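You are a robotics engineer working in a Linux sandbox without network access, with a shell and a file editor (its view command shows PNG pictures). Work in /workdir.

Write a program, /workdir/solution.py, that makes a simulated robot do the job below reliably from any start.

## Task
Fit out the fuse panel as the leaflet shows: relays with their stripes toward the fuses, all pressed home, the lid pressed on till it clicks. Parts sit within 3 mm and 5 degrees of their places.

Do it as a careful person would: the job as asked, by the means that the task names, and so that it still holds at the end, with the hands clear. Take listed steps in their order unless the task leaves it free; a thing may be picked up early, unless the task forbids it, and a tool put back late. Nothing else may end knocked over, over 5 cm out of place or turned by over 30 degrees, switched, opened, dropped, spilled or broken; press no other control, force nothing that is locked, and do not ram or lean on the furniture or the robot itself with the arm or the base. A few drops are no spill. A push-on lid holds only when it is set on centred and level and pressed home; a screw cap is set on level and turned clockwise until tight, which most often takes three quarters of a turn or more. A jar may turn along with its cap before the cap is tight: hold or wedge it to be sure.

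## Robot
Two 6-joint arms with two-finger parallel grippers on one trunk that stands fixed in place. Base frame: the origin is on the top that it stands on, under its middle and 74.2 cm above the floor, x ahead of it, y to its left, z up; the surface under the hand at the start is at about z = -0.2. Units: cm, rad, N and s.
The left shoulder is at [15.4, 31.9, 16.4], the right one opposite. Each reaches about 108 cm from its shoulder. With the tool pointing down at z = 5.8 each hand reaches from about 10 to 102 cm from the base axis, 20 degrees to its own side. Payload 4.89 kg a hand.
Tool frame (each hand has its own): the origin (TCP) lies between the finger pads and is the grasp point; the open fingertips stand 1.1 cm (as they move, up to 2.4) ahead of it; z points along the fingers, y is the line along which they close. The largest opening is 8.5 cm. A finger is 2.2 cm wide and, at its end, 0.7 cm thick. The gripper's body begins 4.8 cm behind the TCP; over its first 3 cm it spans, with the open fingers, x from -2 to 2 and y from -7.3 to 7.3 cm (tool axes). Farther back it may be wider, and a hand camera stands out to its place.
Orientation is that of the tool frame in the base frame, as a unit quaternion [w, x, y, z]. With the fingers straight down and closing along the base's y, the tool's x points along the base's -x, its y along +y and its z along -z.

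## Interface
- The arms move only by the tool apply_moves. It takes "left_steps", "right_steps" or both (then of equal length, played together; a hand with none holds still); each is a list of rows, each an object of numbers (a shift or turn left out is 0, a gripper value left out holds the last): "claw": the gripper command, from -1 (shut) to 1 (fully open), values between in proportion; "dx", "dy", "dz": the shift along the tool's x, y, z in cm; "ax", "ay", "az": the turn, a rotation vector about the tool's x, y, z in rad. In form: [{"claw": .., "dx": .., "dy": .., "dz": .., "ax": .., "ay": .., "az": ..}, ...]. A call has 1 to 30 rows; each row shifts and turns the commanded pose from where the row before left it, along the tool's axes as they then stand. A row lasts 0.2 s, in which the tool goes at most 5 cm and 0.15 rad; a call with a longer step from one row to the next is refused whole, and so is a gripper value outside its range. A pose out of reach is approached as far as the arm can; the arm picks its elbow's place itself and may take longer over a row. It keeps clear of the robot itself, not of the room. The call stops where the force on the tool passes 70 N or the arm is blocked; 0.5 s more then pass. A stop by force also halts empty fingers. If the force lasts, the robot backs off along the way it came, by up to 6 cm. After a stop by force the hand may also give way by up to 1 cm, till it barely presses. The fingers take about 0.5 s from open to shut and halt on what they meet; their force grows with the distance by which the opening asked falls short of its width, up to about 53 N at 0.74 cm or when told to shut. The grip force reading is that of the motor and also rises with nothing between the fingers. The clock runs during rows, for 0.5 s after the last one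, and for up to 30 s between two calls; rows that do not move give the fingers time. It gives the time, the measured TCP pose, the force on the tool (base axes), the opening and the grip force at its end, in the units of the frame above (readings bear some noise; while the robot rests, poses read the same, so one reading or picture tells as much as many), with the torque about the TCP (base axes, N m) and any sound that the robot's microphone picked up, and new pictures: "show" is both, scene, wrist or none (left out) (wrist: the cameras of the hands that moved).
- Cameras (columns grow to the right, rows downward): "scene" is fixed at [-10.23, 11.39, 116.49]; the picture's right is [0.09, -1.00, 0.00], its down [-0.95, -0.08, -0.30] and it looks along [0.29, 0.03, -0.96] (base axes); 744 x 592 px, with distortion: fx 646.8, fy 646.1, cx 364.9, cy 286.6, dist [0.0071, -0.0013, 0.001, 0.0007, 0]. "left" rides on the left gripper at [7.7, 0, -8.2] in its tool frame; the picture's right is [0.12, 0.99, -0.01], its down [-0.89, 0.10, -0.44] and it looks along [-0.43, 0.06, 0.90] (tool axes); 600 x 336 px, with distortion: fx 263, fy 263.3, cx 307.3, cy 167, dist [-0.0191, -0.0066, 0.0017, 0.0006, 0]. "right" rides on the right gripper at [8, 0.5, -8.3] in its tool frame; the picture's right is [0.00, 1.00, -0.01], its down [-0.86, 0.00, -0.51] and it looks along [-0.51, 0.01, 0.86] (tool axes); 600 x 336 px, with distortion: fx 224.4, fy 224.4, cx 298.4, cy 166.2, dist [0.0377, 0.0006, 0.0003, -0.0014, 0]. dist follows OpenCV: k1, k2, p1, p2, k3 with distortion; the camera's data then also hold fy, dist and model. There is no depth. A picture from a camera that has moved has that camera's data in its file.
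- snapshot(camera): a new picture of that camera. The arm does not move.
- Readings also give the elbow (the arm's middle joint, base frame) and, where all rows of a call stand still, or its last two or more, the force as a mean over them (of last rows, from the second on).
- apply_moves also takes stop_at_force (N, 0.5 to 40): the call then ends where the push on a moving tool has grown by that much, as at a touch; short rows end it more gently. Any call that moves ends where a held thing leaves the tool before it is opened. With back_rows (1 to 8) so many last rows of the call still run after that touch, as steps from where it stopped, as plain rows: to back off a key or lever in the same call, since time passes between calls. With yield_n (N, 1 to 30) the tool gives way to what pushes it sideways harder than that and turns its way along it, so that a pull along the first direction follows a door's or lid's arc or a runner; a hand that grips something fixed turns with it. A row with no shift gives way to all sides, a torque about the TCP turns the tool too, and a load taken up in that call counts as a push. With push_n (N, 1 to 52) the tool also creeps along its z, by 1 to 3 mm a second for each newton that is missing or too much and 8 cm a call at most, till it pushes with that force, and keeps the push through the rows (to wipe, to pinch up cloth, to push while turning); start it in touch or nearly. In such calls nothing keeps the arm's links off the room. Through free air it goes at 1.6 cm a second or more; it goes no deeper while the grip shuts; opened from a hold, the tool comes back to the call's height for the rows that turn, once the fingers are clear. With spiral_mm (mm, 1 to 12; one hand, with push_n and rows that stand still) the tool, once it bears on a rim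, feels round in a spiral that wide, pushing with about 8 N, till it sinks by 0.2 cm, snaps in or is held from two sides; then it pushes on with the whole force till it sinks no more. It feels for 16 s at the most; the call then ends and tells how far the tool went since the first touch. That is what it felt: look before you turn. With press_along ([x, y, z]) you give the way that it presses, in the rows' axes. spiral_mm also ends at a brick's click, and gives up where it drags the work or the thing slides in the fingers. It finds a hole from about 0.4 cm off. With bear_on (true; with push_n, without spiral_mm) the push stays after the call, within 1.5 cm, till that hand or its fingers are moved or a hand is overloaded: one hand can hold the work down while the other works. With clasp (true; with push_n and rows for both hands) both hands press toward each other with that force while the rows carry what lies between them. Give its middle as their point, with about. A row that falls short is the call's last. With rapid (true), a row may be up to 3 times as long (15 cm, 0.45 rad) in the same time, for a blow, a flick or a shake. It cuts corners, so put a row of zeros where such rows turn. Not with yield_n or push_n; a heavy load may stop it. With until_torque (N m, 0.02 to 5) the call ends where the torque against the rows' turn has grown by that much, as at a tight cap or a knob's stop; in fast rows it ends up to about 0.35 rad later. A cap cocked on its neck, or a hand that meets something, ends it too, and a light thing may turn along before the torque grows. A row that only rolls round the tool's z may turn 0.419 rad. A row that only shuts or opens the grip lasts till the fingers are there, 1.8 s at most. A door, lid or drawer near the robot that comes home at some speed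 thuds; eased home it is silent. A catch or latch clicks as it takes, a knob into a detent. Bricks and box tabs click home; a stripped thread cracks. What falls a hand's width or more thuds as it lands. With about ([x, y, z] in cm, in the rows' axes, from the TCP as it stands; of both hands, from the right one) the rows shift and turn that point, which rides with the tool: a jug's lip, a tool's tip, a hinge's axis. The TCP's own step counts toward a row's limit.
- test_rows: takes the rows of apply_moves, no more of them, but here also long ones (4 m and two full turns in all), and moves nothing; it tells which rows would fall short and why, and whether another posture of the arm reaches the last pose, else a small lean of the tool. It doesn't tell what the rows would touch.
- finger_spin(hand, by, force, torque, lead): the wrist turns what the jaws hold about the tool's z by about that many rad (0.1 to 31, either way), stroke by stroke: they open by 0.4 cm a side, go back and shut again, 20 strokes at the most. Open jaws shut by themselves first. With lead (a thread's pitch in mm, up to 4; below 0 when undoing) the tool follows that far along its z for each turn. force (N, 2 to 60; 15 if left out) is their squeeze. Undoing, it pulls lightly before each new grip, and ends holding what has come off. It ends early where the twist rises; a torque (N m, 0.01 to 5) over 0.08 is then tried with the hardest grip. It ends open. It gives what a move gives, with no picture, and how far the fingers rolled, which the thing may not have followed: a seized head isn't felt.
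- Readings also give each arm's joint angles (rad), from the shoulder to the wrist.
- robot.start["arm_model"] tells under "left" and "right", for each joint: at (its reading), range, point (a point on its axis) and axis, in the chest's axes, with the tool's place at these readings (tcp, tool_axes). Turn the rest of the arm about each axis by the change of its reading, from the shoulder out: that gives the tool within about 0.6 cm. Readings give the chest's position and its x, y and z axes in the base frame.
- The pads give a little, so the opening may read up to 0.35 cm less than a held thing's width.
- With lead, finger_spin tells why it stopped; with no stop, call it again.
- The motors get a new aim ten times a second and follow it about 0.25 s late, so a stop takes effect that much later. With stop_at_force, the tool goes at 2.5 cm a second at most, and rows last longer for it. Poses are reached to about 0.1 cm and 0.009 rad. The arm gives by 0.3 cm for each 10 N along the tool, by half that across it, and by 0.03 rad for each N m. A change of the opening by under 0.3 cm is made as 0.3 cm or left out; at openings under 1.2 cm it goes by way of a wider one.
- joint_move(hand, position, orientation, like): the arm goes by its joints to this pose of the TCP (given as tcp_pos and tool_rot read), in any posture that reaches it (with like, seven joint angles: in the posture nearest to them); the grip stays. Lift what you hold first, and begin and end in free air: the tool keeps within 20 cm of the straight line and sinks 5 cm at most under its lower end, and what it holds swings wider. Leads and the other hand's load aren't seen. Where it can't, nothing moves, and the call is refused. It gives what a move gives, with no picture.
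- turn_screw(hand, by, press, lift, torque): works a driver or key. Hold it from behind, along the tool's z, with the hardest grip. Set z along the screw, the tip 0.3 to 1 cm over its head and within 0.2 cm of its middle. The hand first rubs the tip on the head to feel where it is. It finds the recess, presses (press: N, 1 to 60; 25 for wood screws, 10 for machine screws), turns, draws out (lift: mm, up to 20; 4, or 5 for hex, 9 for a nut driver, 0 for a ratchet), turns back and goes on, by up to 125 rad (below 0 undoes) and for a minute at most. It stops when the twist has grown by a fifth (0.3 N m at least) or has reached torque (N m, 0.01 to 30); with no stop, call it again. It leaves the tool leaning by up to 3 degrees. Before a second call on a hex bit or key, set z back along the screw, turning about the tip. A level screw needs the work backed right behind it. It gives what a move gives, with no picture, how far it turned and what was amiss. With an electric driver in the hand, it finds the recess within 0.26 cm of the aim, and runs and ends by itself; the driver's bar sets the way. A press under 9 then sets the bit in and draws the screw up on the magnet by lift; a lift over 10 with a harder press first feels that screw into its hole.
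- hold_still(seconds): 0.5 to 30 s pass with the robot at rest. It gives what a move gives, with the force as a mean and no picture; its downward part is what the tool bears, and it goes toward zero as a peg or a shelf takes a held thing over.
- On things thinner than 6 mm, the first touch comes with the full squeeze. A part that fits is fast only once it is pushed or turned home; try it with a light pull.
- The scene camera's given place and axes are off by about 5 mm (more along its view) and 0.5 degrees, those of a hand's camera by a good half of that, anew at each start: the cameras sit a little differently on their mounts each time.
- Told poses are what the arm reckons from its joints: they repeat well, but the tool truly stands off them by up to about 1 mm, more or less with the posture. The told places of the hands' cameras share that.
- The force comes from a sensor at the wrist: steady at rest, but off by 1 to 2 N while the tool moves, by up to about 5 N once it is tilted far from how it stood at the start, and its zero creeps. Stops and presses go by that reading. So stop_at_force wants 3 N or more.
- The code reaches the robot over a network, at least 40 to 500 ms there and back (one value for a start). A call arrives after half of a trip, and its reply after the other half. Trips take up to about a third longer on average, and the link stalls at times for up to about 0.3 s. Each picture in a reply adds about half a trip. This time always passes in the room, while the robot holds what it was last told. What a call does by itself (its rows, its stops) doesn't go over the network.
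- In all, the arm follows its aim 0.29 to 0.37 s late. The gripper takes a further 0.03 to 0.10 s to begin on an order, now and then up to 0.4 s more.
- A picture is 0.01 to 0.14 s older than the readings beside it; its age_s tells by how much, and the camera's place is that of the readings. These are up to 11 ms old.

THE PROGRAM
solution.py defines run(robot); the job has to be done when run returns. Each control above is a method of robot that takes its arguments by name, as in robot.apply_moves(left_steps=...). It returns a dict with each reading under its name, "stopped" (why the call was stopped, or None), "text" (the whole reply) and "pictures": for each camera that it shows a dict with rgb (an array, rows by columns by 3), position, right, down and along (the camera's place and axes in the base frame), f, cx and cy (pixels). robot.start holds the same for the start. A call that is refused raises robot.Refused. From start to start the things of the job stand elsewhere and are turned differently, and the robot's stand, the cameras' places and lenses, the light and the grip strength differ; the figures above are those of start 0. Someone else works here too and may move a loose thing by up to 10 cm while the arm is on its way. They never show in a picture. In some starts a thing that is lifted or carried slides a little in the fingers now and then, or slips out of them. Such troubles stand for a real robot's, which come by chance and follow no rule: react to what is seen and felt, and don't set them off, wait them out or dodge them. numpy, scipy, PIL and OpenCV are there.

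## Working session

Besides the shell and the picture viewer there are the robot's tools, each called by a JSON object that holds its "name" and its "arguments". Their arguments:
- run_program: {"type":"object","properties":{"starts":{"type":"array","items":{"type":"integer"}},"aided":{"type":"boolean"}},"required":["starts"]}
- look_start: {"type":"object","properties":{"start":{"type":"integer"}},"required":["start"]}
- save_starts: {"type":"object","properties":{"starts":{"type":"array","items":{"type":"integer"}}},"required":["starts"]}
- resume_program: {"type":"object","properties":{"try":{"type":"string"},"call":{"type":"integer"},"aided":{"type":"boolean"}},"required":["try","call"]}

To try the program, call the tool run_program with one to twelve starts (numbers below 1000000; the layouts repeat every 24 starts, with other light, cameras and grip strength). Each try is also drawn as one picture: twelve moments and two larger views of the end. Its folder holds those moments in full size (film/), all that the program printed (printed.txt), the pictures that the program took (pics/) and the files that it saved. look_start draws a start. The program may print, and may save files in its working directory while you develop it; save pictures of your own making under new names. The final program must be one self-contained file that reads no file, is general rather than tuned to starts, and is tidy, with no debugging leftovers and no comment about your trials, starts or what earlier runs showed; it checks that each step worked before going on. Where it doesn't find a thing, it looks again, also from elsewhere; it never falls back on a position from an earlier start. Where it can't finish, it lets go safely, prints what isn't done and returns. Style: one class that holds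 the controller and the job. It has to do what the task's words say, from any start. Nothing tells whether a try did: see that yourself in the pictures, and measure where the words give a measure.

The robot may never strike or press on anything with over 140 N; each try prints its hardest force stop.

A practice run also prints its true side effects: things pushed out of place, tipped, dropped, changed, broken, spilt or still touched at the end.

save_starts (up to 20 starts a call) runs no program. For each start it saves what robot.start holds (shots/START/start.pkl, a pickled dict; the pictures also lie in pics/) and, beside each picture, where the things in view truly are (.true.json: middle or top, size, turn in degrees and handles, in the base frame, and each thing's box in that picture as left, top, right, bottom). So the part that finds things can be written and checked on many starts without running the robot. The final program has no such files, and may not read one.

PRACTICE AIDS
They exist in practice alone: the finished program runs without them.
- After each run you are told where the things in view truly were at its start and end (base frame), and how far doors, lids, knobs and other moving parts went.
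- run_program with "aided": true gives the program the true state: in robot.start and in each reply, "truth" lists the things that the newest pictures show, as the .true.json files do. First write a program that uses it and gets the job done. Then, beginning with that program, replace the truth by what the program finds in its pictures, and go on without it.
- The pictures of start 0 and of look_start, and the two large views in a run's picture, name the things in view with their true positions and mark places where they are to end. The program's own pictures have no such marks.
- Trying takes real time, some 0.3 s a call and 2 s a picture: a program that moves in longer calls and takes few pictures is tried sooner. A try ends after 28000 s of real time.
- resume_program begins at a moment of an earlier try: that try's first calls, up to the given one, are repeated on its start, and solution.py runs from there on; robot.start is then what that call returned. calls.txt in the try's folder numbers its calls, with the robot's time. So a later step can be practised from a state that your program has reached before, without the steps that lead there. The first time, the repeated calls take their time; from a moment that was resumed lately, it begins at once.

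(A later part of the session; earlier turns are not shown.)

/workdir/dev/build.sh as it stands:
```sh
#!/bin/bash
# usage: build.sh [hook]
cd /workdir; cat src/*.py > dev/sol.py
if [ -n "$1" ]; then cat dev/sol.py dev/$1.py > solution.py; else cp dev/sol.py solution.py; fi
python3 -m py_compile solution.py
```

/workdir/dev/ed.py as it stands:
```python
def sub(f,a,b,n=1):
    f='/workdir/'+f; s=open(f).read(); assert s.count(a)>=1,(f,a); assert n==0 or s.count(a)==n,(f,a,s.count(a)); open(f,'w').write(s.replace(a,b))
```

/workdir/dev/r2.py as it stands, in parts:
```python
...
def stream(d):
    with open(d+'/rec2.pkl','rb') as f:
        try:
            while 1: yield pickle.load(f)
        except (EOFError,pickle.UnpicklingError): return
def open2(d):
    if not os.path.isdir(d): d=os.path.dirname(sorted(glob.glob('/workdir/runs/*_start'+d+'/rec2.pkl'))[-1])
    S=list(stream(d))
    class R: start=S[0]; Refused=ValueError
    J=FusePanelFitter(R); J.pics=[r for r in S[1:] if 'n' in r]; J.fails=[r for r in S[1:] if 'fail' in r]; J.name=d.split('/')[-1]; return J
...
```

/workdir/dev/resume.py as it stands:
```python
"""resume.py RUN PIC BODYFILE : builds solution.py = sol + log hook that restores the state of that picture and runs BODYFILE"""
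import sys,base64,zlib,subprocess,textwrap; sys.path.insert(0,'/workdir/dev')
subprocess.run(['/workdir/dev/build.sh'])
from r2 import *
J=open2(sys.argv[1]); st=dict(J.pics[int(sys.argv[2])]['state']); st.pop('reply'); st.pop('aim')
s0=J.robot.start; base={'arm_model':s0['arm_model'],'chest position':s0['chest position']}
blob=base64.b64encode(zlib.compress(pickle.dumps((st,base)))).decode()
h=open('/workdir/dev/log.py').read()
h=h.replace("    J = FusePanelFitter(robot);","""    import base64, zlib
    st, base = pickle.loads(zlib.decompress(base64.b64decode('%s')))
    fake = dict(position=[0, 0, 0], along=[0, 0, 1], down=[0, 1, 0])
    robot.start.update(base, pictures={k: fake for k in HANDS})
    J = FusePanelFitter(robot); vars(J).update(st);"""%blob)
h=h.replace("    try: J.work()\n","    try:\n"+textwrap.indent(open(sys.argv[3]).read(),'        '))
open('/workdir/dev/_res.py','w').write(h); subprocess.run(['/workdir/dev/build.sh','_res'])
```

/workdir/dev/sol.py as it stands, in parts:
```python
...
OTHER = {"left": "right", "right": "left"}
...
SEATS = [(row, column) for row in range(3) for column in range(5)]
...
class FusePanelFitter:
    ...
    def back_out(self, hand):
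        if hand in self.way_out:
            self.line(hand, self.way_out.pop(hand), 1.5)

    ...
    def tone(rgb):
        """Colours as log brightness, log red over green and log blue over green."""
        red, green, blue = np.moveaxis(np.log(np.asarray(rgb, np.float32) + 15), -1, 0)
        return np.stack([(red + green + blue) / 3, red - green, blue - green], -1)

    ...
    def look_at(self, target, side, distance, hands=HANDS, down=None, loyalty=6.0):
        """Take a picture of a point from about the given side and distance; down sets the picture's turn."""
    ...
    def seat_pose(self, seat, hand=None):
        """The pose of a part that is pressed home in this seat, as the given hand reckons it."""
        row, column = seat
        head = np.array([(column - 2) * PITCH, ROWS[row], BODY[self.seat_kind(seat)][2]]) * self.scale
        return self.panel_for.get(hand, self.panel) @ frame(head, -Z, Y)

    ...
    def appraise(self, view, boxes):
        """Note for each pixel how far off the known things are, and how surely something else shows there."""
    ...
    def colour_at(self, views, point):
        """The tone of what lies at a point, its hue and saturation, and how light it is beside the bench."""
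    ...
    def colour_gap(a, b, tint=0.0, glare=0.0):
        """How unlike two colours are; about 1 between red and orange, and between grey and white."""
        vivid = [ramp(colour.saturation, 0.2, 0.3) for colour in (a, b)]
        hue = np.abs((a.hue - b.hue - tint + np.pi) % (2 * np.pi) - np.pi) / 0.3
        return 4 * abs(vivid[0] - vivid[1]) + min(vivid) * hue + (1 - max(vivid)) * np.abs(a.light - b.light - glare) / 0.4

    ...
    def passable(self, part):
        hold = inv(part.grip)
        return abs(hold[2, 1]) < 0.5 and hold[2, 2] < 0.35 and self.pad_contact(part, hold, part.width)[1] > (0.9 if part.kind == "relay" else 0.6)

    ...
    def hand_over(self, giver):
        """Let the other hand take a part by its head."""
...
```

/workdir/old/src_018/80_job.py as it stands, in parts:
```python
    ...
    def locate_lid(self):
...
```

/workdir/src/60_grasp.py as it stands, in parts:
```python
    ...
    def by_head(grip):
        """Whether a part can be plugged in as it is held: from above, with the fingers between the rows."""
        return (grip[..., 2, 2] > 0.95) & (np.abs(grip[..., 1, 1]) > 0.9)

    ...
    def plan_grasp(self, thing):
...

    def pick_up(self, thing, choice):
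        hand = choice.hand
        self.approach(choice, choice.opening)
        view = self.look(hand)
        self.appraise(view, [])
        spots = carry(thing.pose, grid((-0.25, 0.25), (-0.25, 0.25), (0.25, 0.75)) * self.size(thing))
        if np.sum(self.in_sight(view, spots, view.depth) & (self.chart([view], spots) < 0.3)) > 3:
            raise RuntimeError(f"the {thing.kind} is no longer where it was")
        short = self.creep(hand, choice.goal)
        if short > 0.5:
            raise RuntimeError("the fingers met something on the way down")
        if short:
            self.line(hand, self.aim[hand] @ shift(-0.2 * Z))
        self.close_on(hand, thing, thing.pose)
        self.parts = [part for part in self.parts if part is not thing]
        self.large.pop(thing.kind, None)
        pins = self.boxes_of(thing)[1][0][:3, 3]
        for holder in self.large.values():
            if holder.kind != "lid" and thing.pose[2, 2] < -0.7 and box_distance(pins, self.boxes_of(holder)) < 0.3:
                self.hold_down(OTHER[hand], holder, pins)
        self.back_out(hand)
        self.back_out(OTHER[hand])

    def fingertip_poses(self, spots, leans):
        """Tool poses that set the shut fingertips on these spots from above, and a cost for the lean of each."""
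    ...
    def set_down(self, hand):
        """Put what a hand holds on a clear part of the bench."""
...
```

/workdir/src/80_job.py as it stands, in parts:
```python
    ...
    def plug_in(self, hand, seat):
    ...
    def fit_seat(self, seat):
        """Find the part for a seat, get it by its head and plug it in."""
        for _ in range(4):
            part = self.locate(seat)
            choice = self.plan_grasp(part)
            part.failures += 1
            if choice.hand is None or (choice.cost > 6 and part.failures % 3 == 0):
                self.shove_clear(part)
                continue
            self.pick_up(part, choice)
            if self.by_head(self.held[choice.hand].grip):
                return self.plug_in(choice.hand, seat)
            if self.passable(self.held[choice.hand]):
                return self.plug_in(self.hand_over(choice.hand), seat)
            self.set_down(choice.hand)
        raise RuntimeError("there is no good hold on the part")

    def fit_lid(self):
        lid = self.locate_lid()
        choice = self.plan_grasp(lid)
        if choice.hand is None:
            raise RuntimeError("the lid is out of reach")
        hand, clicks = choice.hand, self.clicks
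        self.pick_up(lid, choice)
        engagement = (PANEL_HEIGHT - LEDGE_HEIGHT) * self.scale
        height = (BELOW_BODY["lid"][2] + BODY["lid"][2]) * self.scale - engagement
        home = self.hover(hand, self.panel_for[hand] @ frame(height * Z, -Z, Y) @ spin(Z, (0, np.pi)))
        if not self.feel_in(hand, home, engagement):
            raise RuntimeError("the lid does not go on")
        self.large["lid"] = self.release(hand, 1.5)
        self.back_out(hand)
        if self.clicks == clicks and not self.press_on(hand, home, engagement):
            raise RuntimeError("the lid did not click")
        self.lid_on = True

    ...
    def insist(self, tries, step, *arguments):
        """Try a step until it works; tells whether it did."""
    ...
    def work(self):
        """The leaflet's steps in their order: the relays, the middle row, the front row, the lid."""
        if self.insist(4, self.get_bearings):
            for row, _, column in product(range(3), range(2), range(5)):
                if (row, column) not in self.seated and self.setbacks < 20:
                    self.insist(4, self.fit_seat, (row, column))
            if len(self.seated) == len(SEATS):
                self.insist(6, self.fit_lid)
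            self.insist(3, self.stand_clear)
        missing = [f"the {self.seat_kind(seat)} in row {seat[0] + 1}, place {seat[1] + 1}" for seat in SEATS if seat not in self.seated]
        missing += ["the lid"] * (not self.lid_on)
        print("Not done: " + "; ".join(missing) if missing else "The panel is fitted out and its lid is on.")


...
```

```bash
cd /workdir; ls runs/018_start46 runs/018_start46/film; python3 -c "
import cv2; print(cv2.imread('runs/018_start46/film.png').shape)"; cat src/45_leaflet.py
```

```text
runs/018_start46:
calls.txt
film
film.png
log.txt
pics
printed.txt
rec2.pkl
solution.py

runs/018_start46/film:
00_0s.png
01_53s.png
02_102s.png
03_153s.png
04_240s.png
05_382s.png
06_590s.png
07_769s.png
08_959s.png
09_1130s.png
10_1399s.png
11_1669s.png
(1000, 1280, 3)

    # ------------------------------------------------------------------ the leaflet

    def sheet(self, rows):
        """Leaflet poses from rows of x, y, z, turn, width, slope and lean."""
        return self.upright(rows) @ spin(X, rows[..., 5]) @ spin(Z, rows[..., 6])

    def drawing_score(self, view, drawings, margin):
        """A score for leaflet rows: how much darker the drawings are than the paper just round them."""
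        ring = np.array([(a, b, 0) for edge in (-1, 1) for along in (-0.8, -0.4, 0.4, 0.8) for a, b in ((edge, along), (along, edge))])
        inner, outer = (np.vstack([carry(shift((u, v, 0)) @ spin(Z, tilt), ring * (wide + grow, high + grow, 0))
                                   for u, v, wide, high, tilt in drawings]) for grow in (-margin, margin))
        light = cv2.GaussianBlur(view.tone[..., 0], (0, 0), 1.5)

        def score(rows):
            ink, paper = (self.sample(light, self.project(view, carry(self.sheet(rows), points * rows[:, 4, None, None])))
                          for points in (inner, outer))
            return np.mean(np.tanh(2 * (paper - ink)) * (ink > 2), 1)
        return score

    def find_leaflet(self, view):
        """The leaflet as a wide picture shows it, or None."""
        rows = grid(np.arange(38, 70, 1.2), np.arange(-35, 35, 1.2), [self.table], np.arange(-2.1, -1, 0.1), [43], [LEAFLET_SLOPE], [0])
        coarse, fine = self.drawing_score(view, DRAWINGS, 0.025), self.drawing_score(view, DRAWINGS, 0.012)
        scores = np.concatenate([coarse(batch) for batch in np.array_split(rows, 20)])
        fits = [self.climb(fine, rows[i], (0.8, 0.8, 0, 0.05, 1.5, 0, 0)) for i in np.argsort(-scores)[:6]]
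        row, quality = max(fits, key=lambda fit: fit[1])
        return Item(row=row, pose=self.sheet(row), size=(row[4], LEAFLET_HEIGHT * row[4])) if quality > 0.5 else None

    def hue(self, hand, rgb):
        """The hue angle and the saturation of colours that this hand's camera saw."""
        red, green, blue = balanced = np.moveaxis(rgb / self.white[hand], -1, 0)
        return np.arctan2(np.sqrt(3) * (green - blue), 2 * red - green - blue), 1 - balanced.min(0) / (balanced.max(0) + 1e-6)

    def read_leaflet(self, view):
        """Note the colour that the leaflet shows in each seat. Its greys give the camera's white balance."""
        row = self.climb(self.drawing_score(view, DRAWINGS[-2:], 0.02), self.leaflet.row, (0.7, 0.7, 0.7, 0.02, 0, 0.01, 0.01))[0]
        row, quality = self.climb(self.drawing_score(view, DRAWINGS[-1:], 0.004), row, (0.2, 0.2, 0.2, 0.01, 0, 0.01, 0.01), 20)
        spots = np.array([(0.302 + 0.0487 * (column - 2), (0.1955, 0.1365, 0.0855)[line], 0) for line, column in SEATS])
        spots[SEATS.index((1, 2))] = (-0.061, 0.176, 0)  # from above, the lid's handle hides this seat
        patches = carry(self.sheet(row), (spots[:, None] + grid(np.linspace(-0.006, 0.006, 7), (-0.002, 0, 0.002), [0])) * row[4])
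        if quality < 0.5 or not self.in_sight(view, patches).all():
            raise RuntimeError("the leaflet cannot be read")
        rgb = view.picture["rgb"].astype(np.float32)
        page = carry(self.sheet(row), grid(np.linspace(-0.2, 0.48, 60), np.linspace(0.02, 0.5, 40), [0]) * row[4])
        greys = self.sample(rgb, self.project(view, page[self.in_sight(view, page)]))
        greys = greys[(greys.max(1) < 245) & (greys.min(1) > 30)]
        self.white[view.hand] = np.median(greys / greys.mean(1, keepdims=True), 0)
        colours = np.median(self.sample(rgb, self.project(view, patches)), 1)
        (hues, saturations), lights = self.hue(view.hand, colours), self.tone(colours)[:, 0]
        lights += 0.35 - np.average(lights, weights=np.exp(-20 * saturations))
        self.plan = {seat: Item(hue=hues[i], saturation=saturations[i], light=lights[i]) for i, seat in enumerate(SEATS)}
```

View /workdir/runs/018_start46/film.png

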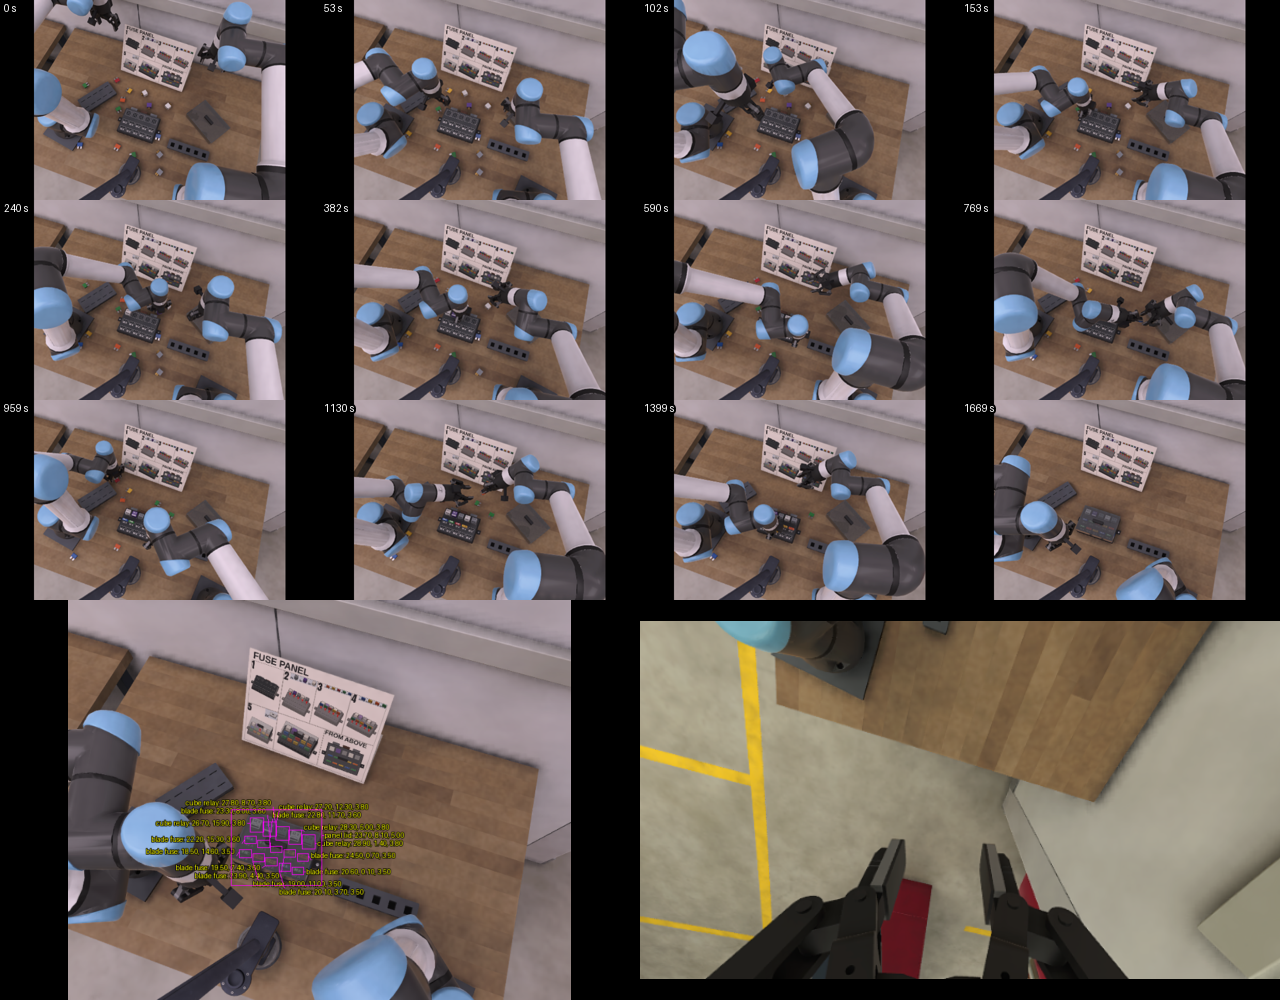

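```bash
cd /workdir; ls runs/018_start46/pics | head -4; ls runs/018_start46/pics | wc -l; ls runs/018_start46/pics | tail -2; cat > dev/colours.py <<'E'
import sys; sys.path.insert(0,'/workdir/dev')
from r2 import *
f=lambda c:'%4d'%np.degrees(c.hue) if c.saturation>.25 else '%4.1f'%c.light
for d in sorted(sum([glob.glob('/workdir/runs/%s_*'%a) for a in sys.argv[1:]],[])):
    for r in stream(d): last=r
    st=last['state']; S=sorted(st['seated'],key=lambda s:(s[0]>0,st['plan'][s].hue if st['plan'][s].saturation>.25 else 9+st['plan'][s].light))
    print(d[-7:],' '.join(f(st['plan'][s]) for s in S)); print('       ',' '.join(f(st['seated'][s].colour) for s in S))
E
python3 dev/colours.py 018
```

```text
000_left.json
000_left.png
000_right.json
000_right.png
366
880_left.json
880_left.png
start27  -94  0.2  0.2  0.5  0.5 -135 -134    9   24   24   49   49  141  141  142
        -106  0.1  0.1  0.5  0.6 -133 -131    8   24   24   50   51  139  142  143
start34  -89  0.2  0.3  0.6  0.6 -135 -134    9   25   25   49   49  137  138  138
         -97  0.1  0.3  0.6  0.7 -137 -137   -4   14   14   45   48  131  130  129
start37  -90  0.3  0.3  0.6  0.6 -137 -137    9   25   25   49   50  135  135  135
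        -102  0.2  0.3  0.5  0.5 -133 -132    8   19   26   51   49  141  139  142
start38  -94  0.2  0.2  0.5  0.5 -138 -137    4   21   22   48   48  133  133  133
        -100  0.4  0.5  0.7  0.8 -136 -136    0   18   15   49   48  138  140  138
start41  -97  0.2  0.2  0.5  0.5 -138 -138    3   18   18   45   46  129  129  131
        -105  0.3  0.4  0.7  0.8 -130 -133    8   23   28   54   54  146  146  143
start43  -98  0.2  0.2  0.5  0.6 -145 -145   -7   12   12   42   42  122  123  123
        -106  0.4  0.5  0.8  0.8 -132 -132    7   24   22   55   52  141  141  140
start44  -98  0.1  0.2  0.5  0.5 -137 -136    4   20   21   47   47  136  136  138
        -109  0.2  0.2  0.4  0.5 -138 -139   -6   12   12   44   45  130  138  130
start46  -96  0.2  0.3  0.5  0.6 -140 -139    0   18   18   45   45  129  130  131
        -100  0.3  0.3  0.7  0.7 -140 -141   -7   12   10   42   44  130  129  125
```

```bash
cd /workdir; python3 - <<'E'
import sys; sys.path.insert(0,'dev')
from ed import sub
sub('src/80_job.py','''    def fit_lid(self):
        lid = self.locate_lid()
        choice = self.plan_grasp(lid)
        if choice.hand is None:
            raise RuntimeError("the lid is out of reach")
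        hand, clicks = choice.hand, self.clicks
        self.pick_up(lid, choice)
''','''    def check_seats(self):
        """Look at the fitted parts side by side. Two that turn out to be mixed up are taken out again."""
        view, seats = self.look_at(self.panel[:3, 3], Z, 26, down=self.panel[:3, 1], loyalty=20), list(self.seated)
        self.appraise(view, [])
        seen = [self.colour_at([view], self.seat_pose(seat)[:3, 3]) for seat in seats]
        gaps = np.array([[self.colour_gap(colour, self.plan[seat], glare=colour.light - colour.tone[0] + seen[0].tone[0]) ** 2
                          for seat in seats] for colour in seen])
        gains = np.add.outer(gaps.diagonal(), gaps.diagonal()) - gaps - gaps.T
        if gains.max() > 0.7:
            pair = [self.seated.pop(seats[i]) for i in divmod(gains.argmax(), len(seats))]
            pair[0].colour, pair[1].colour = pair[1].colour, pair[0].colour
            self.parts += pair
            for part in pair:
                self.set_down(self.pick_up(part, self.plan_grasp(part)))

    def fit_lid(self):
        lid = self.locate_lid()
        hand, clicks = self.pick_up(lid, self.plan_grasp(lid)), self.clicks
''')
sub('src/80_job.py','''            self.pick_up(part, choice)
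            if self.by_head(self.held[choice.hand].grip):
                return self.plug_in(choice.hand, seat)
            if self.passable(self.held[choice.hand]):
                return self.plug_in(self.hand_over(choice.hand), seat)
            self.set_down(choice.hand)
''','''            hand = self.pick_up(part, choice)
            if self.by_head(self.held[hand].grip):
                return self.plug_in(hand, seat)
            if self.passable(self.held[hand]):
                return self.plug_in(self.hand_over(hand), seat)
            self.set_down(hand)
''')
sub('src/60_grasp.py','''    def pick_up(self, thing, choice):
        hand = choice.hand
''','''    def pick_up(self, thing, choice):
        """Take hold of a thing as planned and lift it; tells the hand."""
        hand = choice.hand
        if hand is None:
            raise RuntimeError(f"the {thing.kind} is out of reach")
''')
sub('src/60_grasp.py','''        self.back_out(OTHER[hand])
''','''        self.back_out(OTHER[hand])
        return hand
''')
sub('src/80_job.py','''            for row, _, column in product(range(3), range(2), range(5)):
                if (row, column) not in self.seated and self.setbacks < 20:
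                    self.insist(4, self.fit_seat, (row, column))
''','''            for row, _ in product(range(3), range(3)):
                empty = [seat for seat in SEATS if seat[0] <= row and seat not in self.seated]
                if sum(self.insist(4, self.fit_seat, seat) for seat in empty if self.setbacks < 40):
                    self.insist(2, self.check_seats)
''')
E
cat > dev/b_swap.py <<'E'
J.check_seats()
R0 = [s for s in SEATS[:5] if J.plan[s].saturation < .2]; a = min(R0, key=lambda s: J.plan[s].light); b = max(R0, key=lambda s: J.plan[s].light)
F = sorted([s for s in SEATS[5:] if J.plan[s].hue > -1], key=lambda s: J.plan[s].hue)
for a, b in ((a, b), F[:2]):
    J.plan[a], J.plan[b] = J.plan[b], J.plan[a]; J.insist(1, J.check_seats)
    for s in SEATS:
        if s not in J.seated: J.insist(2, J.fit_seat, s)
    J.insist(1, J.check_seats)
E
grep -n 'fit_lid' runs/018_start34/log.txt | head -1; python3 - <<'E'
import sys; sys.path.insert(0,'/workdir/dev')
from r2 import *
J=open2('34'); n=[r['n'] for r in J.pics if r['tag']==('fit_lid','pick_up')][0]; print(n, list(J.pics[n]['state']['large']))
E
```

```text
261:1444 1287 fit_lid  call 655 pic 155
158 ['fuse holder', 'relay holder', 'lid']
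```

```bash
cd /workdir; python3 - <<'E'
import sys; sys.path.insert(0,'dev')
from ed import sub
sub('src/80_job.py','''        gaps = np.array([[self.colour_gap(colour, self.plan[seat], glare=colour.light - colour.tone[0] + seen[0].tone[0]) ** 2
                          for seat in seats] for colour in seen])
''','''        for colour in seen:
            colour.light = colour.tone[0] - self.wood[view.hand][0]
        gaps = np.array([[self.colour_gap(colour, self.plan[seat]) ** 2 for seat in seats] for colour in seen])
''')
E
python3 dev/resume.py 34 158 dev/b_swap.py
```

```text
(no output)
```

{"name": "resume_program", "arguments": {"try": "018_start34", "call": 655, "aided": true}}

```text
start 34: the program ran to its end; ended at 2226 s after 305 calls; force stops 0; side effects: none; picture: runs/021_start34/film.png
truly, at the start (base frame, cm): blade fuse middle [30.8, 47.6, 0.3], turned 84.0 degrees; blade fuse middle [37.9, 16.8, 0.3], turned 67.0 degrees; blade fuse middle [42.6, 51.3, 0.3], turned 115.0 degrees; blade fuse middle [44.1, 7.0, 0.3], turned 175.0 degrees; blade fuse middle [37.6, 46.3, 0.3], turned 58.0 degrees; blade fuse middle [43.8, 1.2, 0.3], turned 29.0 degrees; blade fuse middle [43.7, 16.8, 0.3], turned -82.0 degrees; blade fuse middle [19.2, 32.7, 0.3], turned -55.0 degrees; blade fuse middle [28.4, 37.4, 0.3], turned -173.0 degrees; blade fuse middle [7.4, 7.3, 0.3], turned -144.0 degrees; cube relay middle [31.4, -21.5, 1.2], turned -30.0 degrees; cube relay middle [11.3, -16.5, 1.2], turned -157.0 degrees; cube relay middle [33.3, -14.1, 1.2], turned -21.0 degrees; cube relay middle [10.1, -2.1, 1.2], turned -23.0 degrees; cube relay middle [13.4, 4.8, 1.2], turned -57.0 degrees; panel lid middle [36.9, -38.8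, 3.1], turned 175.0 degrees
truly, at the end (base frame, cm): blade fuse middle [28.9, 0.4, 4.1], turned 78.0 degrees; blade fuse middle [25.9, 4.7, 4.1], turned 78.0 degrees; blade fuse middle [27.4, 11.9, 4.2], turned 78.0 degrees; blade fuse middle [24.3, -2.5, 4.2], turned -102.0 degrees; blade fuse middle [30.4, 7.5, 4.2], turned 78.0 degrees; blade fuse middle [28.1, -3.2, 4.2], turned 78.0 degrees; blade fuse middle [44.4, -8.3, 0.3], turned 92.0 degrees; blade fuse middle [36.6, -15.0, 0.3], turned -120.0 degrees; blade fuse middle [31.2, 11.1, 4.2], turned 78.0 degrees; blade fuse middle [25.1, 1.1, 4.1], turned -102.0 degrees; cube relay middle [32.4, -4.1, 4.4], turned -102.0 degrees; cube relay middle [35.5, 10.2, 4.5], turned -102.0 degrees; cube relay middle [34.7, 6.6, 4.5], turned -102.0 degrees; cube relay middle [33.2, -0.5, 4.4], turned -102.0 degrees; cube relay middle [33.9, 3.0, 4.5], turned -102.0 degrees; panel lid middle [36.9, -38.8, 3.1], turned 175.0 degrees
sim 2225 real 747 pics 49
```

```bash
cd /workdir; grep -v -E 'plan_grasp|\{\}  None' runs/021_start34/log.txt | sed 's/the force on the tool changed by as much as was asked; the c/touch/' | cut -c1-160 | head -70
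```

```text
1444    0 check_seats  call 0 pic 0
1449    3 check_seats  call 2 pic 1
1451   44  pick_up relay[33.2 -0.6  4.9] q0.77 L0.14 right c1.3 o3.8 call 4 pic 2
1494   67   *call 11 right {}  pop [33.24, -0.31, 13.71] F [0.5, -0.5, -1.8] w 2.68 []
1496   67  set_down right call 11 pic 3
1509   77  pick_up relay[32.4 -4.1  4.9] q0.78 L0.68 right c1.1 o3.8 call 17 pic 3
1519   85   *call 23 right {}  pop [32.38, -4.12, 13.67] F [-0.5, -0.2, -1.9] w 2.68 []
1521   85  set_down right call 23 pic 4
1531   92 fit_seat (0, 3) call 27 pic 4
1539   98  note_parts pics[4, 5] [ 38.57 -13.25   2.26] 8 -> [relay[ 38.6 -13.2   2.3] q0.79 L0.56]
1539   99  pick_up relay[ 38.6 -13.2   2.3] q0.79 L0.56 right c0.7 o4.5 call 31 pic 6
1554  108  plug_in right (0, 3) call 38 pic 7
1557  112   measure_grip right pics[7] [-0.07  0.    0.19] [ 0.    0.07 -0.  ]
1562  124    *call 43 right {'push_n': 12, 'spiral_mm': 4} it sank and bears again, or is held from two sides; the comm None [33.15, -0.25, 7.33] F [-0.3, -0.3,
1574  128    *call 46 right {}  snap [33.15, -0.28, 6.86] F [-2.6, -3.6, 21.4] w 2.68 []
1577  129   feel_in right [33.18 -0.56  6.12] 1.12 -> True
1581  131 fit_seat (0, 4) call 49 pic 8
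1591  139  note_parts pics[8, 9] [ 34.97 -20.75   2.23] 8 -> [relay[ 34.9 -20.8   2.2] q0.70 L0.20]
1591  140  pick_up relay[ 34.9 -20.8   2.2] q0.70 L0.20 right c0.4 o4.5 call 53 pic 10
1603  147  plug_in right (0, 4) call 58 pic 11
1609  153   measure_grip right pics[11] [-0.08 -0.    0.13] [0.   0.04 0.  ]
1616  167    *call 66 right {'push_n': 12, 'spiral_mm': 4} it sank and bears again, or is held from two sides; the comm None [32.27, -4.11, 7.01] F [-0.6, 0.9, 
1626  169    *call 68 right {}  snap [32.31, -4.11, 6.84] F [-3.2, -3.3, 17.8] w 2.68 []
1629  170   feel_in right [32.43 -4.13  6.12] 1.12 -> True
1633  172 check_seats  call 71 pic 12
1636  214  pick_up relay[33.2 -0.6  4.9] q0.79 L0.20 right c1.1 o3.8 call 73 pic 13
1676  234   *call 78 right {}  pop [33.17, -0.58, 13.66] F [0.0, -0.3, -1.9] w 2.68 []
1678  234  set_down right call 78 pic 14
1688  243  pick_up relay[32.4 -4.1  4.9] q0.70 L0.56 right c1.3 o4.5 call 82 pic 14
1697  250   *call 87 right {}  pop [32.44, -4.15, 14.27] F [0.3, 0.2, -1.2] w 2.68 []
1699  250  set_down right call 87 pic 15
1711  259 check_seats  call 93 pic 15
1715  282  pick_up fuse[29.6  3.9  4.8] q0.78 h14 right c1.1 o2.0 call 95 pic 16
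1746  300   *call 101 right {}  pop [29.56, 3.86, 13.63] F [-0.4, 0.0, -1.2] w 0.84 []
1749  300  set_down right call 101 pic 17
1760  324  pick_up fuse[26.6  8.3  4.7] q0.76 h-4 right c0.8 o2.7 call 105 pic 17
1786  341   *call 111 right {}  pop [26.59, 8.28, 13.62] F [0.2, -0.3, -1.1] w 0.84 []
1788  341  set_down right call 111 pic 18
1804  354 fit_seat (0, 3) call 118 pic 18
1812  362  note_parts pics[18, 19] [ 38.56 -13.37   2.2 ] 8 -> [relay[ 38.5 -13.4   2.2] q0.81 L0.61]
1822  369  note_parts pics[20, 21] [44.18 -6.4   2.24] 8 -> [relay[44.1 -6.4  2.2] q0.70 L0.27]
1822  370  pick_up relay[44.1 -6.4  2.2] q0.70 L0.27 right c0.9 o4.5 call 126 pic 22
1837  379  plug_in right (0, 3) call 132 pic 23
1842  385   measure_grip right pics[23] [-0.18 -0.    0.26] [-0.    0.08 -0.  ]
1846  390   measure_grip right pics[24, 25] [ 0. -0.  0.] [0. 0. 0.]
1852  402    *call 142 right {'push_n': 12, 'spiral_mm': 4} it sank and bears again, or is held from two sides; the comm None [33.11, -0.89, 6.76] F [0.3, 0.0, 
1872  414    is_held_in right -> True
1872  414   feel_in right [33.18 -0.56  6.12] 1.12 -> True
1877  419    *call 155 right {'stop_at_force': 6} touch None [33.18, -0.51, 8.58] F [0.6, 0.4, 0.3] w 0.0 []
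1891  434   press_on right [33.18 -0.56  6.12] 1.12 -> True
1891  434 fit_seat (0, 4) call 163 pic 26
1899  441  note_parts pics[26, 27] [ 38.54 -13.36   2.16] 8 -> [relay[ 38.5 -13.3   2.2] q0.80 L0.51]
1899  441  pick_up relay[ 38.5 -13.3   2.2] q0.80 L0.51 right c0.5 o4.5 call 167 pic 28
1912  449  plug_in right (0, 4) call 172 pic 29
1917  454   measure_grip right pics[29] [0.02 0.   0.07] [-0.  0. -0.]
1924  467    *call 180 right {'push_n': 12, 'spiral_mm': 4} it sank and bears again, or is held from two sides; the comm None [32.41, -4.23, 6.87] F [0.5, 0.1, 
1942  477    is_held_in right -> True
1942  477   feel_in right [32.43 -4.13  6.12] 1.12 -> True
1947  482    *call 192 right {'stop_at_force': 6} touch None [32.46, -4.12, 8.59] F [0.1, -0.2, 0.3] w 0.0 []
1962  496   press_on right [32.43 -4.13  6.12] 1.12 -> True
1962  496 fit_seat (1, 2) call 200 pic 30
1970  502  note_parts pics[30, 31] [ 34.93 -20.78   2.21] 8 -> [fuse[ 35.  -21.    0.3] q0.84 h-3]
1970  502  pick_up fuse[ 35.  -21.    0.3] q0.84 h-3 right c1.7 o4.6 call 204 pic 32
1983  511  hand_over right call 211 pic 33
1983  511   plan_meeting right -> c3.6 [ 45. -13.  12.]
1993  522   measure_grip right pics[33, 34] [-0. -0. -0.] [ 0.  0. -0.]
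1993  522   plan_meeting right -> c-8.2 [ 45. -13.  12.]
2003  532   measure_grip left pics[35, 36] [ 0. -0.  0.] [0. 0. 0.]
2003  532  plug_in left (1, 2) call 222 pic 37
2009  537   measure_grip left pics[37] [-0. -0. -0.] [ 0.  0. -0.]
```

```bash
cd /workdir; awk '$1>=1852 && $1<=1891 || $1>2009' runs/021_start34/log.txt | grep -E 'call [0-9]+ (left|right) |press_on|feel_in' | sed 's/the force on the tool changed by as much as was asked; the c/touch/; s/it sank and bears again, or is held from two sides; the comm/sank/' | cut -c1-150
```

```text
1852  402    *call 142 right {'push_n': 12, 'spiral_mm': 4} sank None [33.11, -0.89, 6.76] F [0.3, 0.0, 0.1] w 2.68 [[0.0, -0.07, 0.0]]
1860  405    *call 144 right {}  None [33.13, -0.85, 6.75] F [-2.9, -1.8, 23.4] w 2.68 []
1862  406    *call 145 right {}  None [33.13, -0.84, 6.74] F [-3.7, -4.9, 31.1] w 2.68 []
1864  408    *call 146 right {}  None [33.13, -0.85, 6.72] F [-1.0, 3.3, 31.1] w 2.68 []
1865  409    *call 147 right {}  None [33.13, -0.85, 6.71] F [-1.6, 1.9, 36.0] w 2.68 []
1872  414   feel_in right [33.18 -0.56  6.12] 1.12 -> True
1877  419    *call 155 right {'stop_at_force': 6} touch None [33.18, -0.51, 8.58] F [0.6, 0.4, 0.3] w 0.0 []
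1881  423    *call 157 right {}  None [33.19, -0.51, 8.57] F [-4.8, -4.4, 23.1] w 0.0 []
1882  425    *call 158 right {}  None [33.18, -0.51, 8.57] F [-4.4, -4.4, 32.8] w 0.0 []
1884  427    *call 159 right {}  None [33.17, -0.51, 8.56] F [-4.5, -4.6, 44.8] w 0.0 []
1885  429    *call 160 right {}  None [33.17, -0.51, 8.56] F [-7.0, -6.8, 57.6] w 0.0 []
1887  430    *call 161 right {}  None [33.17, -0.52, 8.56] F [-6.6, -2.2, 59.1] w 0.0 []
1891  434   press_on right [33.18 -0.56  6.12] 1.12 -> True
2013  553    *call 227 left {'push_n': 12, 'spiral_mm': 4} sank None [29.66, 4.12, 7.41] F [0.6, -0.2, 0.7] w 0.84 [[0.02, 0.19, -0.43]]
2028  555    *call 229 left {}  None [29.67, 4.1, 7.08] F [-3.2, 2.6, 16.9] w 0.84 []
2029  557    *call 230 left {}  snap [29.65, 4.08, 6.97] F [-3.0, 1.5, 24.5] w 0.84 []
2032  558   feel_in left [29.64  3.92  5.8 ] 1.22 -> True
2105  631    *call 270 right {'push_n': 12, 'spiral_mm': 4} sank None [26.55, 8.21, 7.34] F [-0.2, 0.9, -0.7] w 0.84 [[-0.04, 0.05, -0.36]]
2115  634    *call 272 right {}  None [26.55, 8.23, 7.3] F [-3.1, -4.1, 20.7] w 0.84 []
2117  635    *call 273 right {}  snap [26.56, 8.22, 6.87] F [-0.3, -2.4, 19.4] w 0.84 []
2120  636   feel_in right [26.62  8.29  5.76] 1.22 -> True
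2164  687   *call 286 left {}  pop [29.61, 3.89, 13.6] F [0.4, 0.8, -0.7] w 0.84 []
2209  735   *call 299 left {}  pop [26.68, 8.23, 13.54] F [-0.3, -0.7, -0.1] w 0.84 []
```

```bash
cd /workdir; grep -c ' snap ' runs/018_*/log.txt | tr '\n' ' '; dev/build.sh log
```

```text
runs/018_start27/log.txt:16 runs/018_start34/log.txt:16 runs/018_start37/log.txt:16 runs/018_start38/log.txt:16 runs/018_start41/log.txt:16 runs/018_start43/log.txt:16 runs/018_start44/log.txt:16 runs/018_start46/log.txt:16 
```

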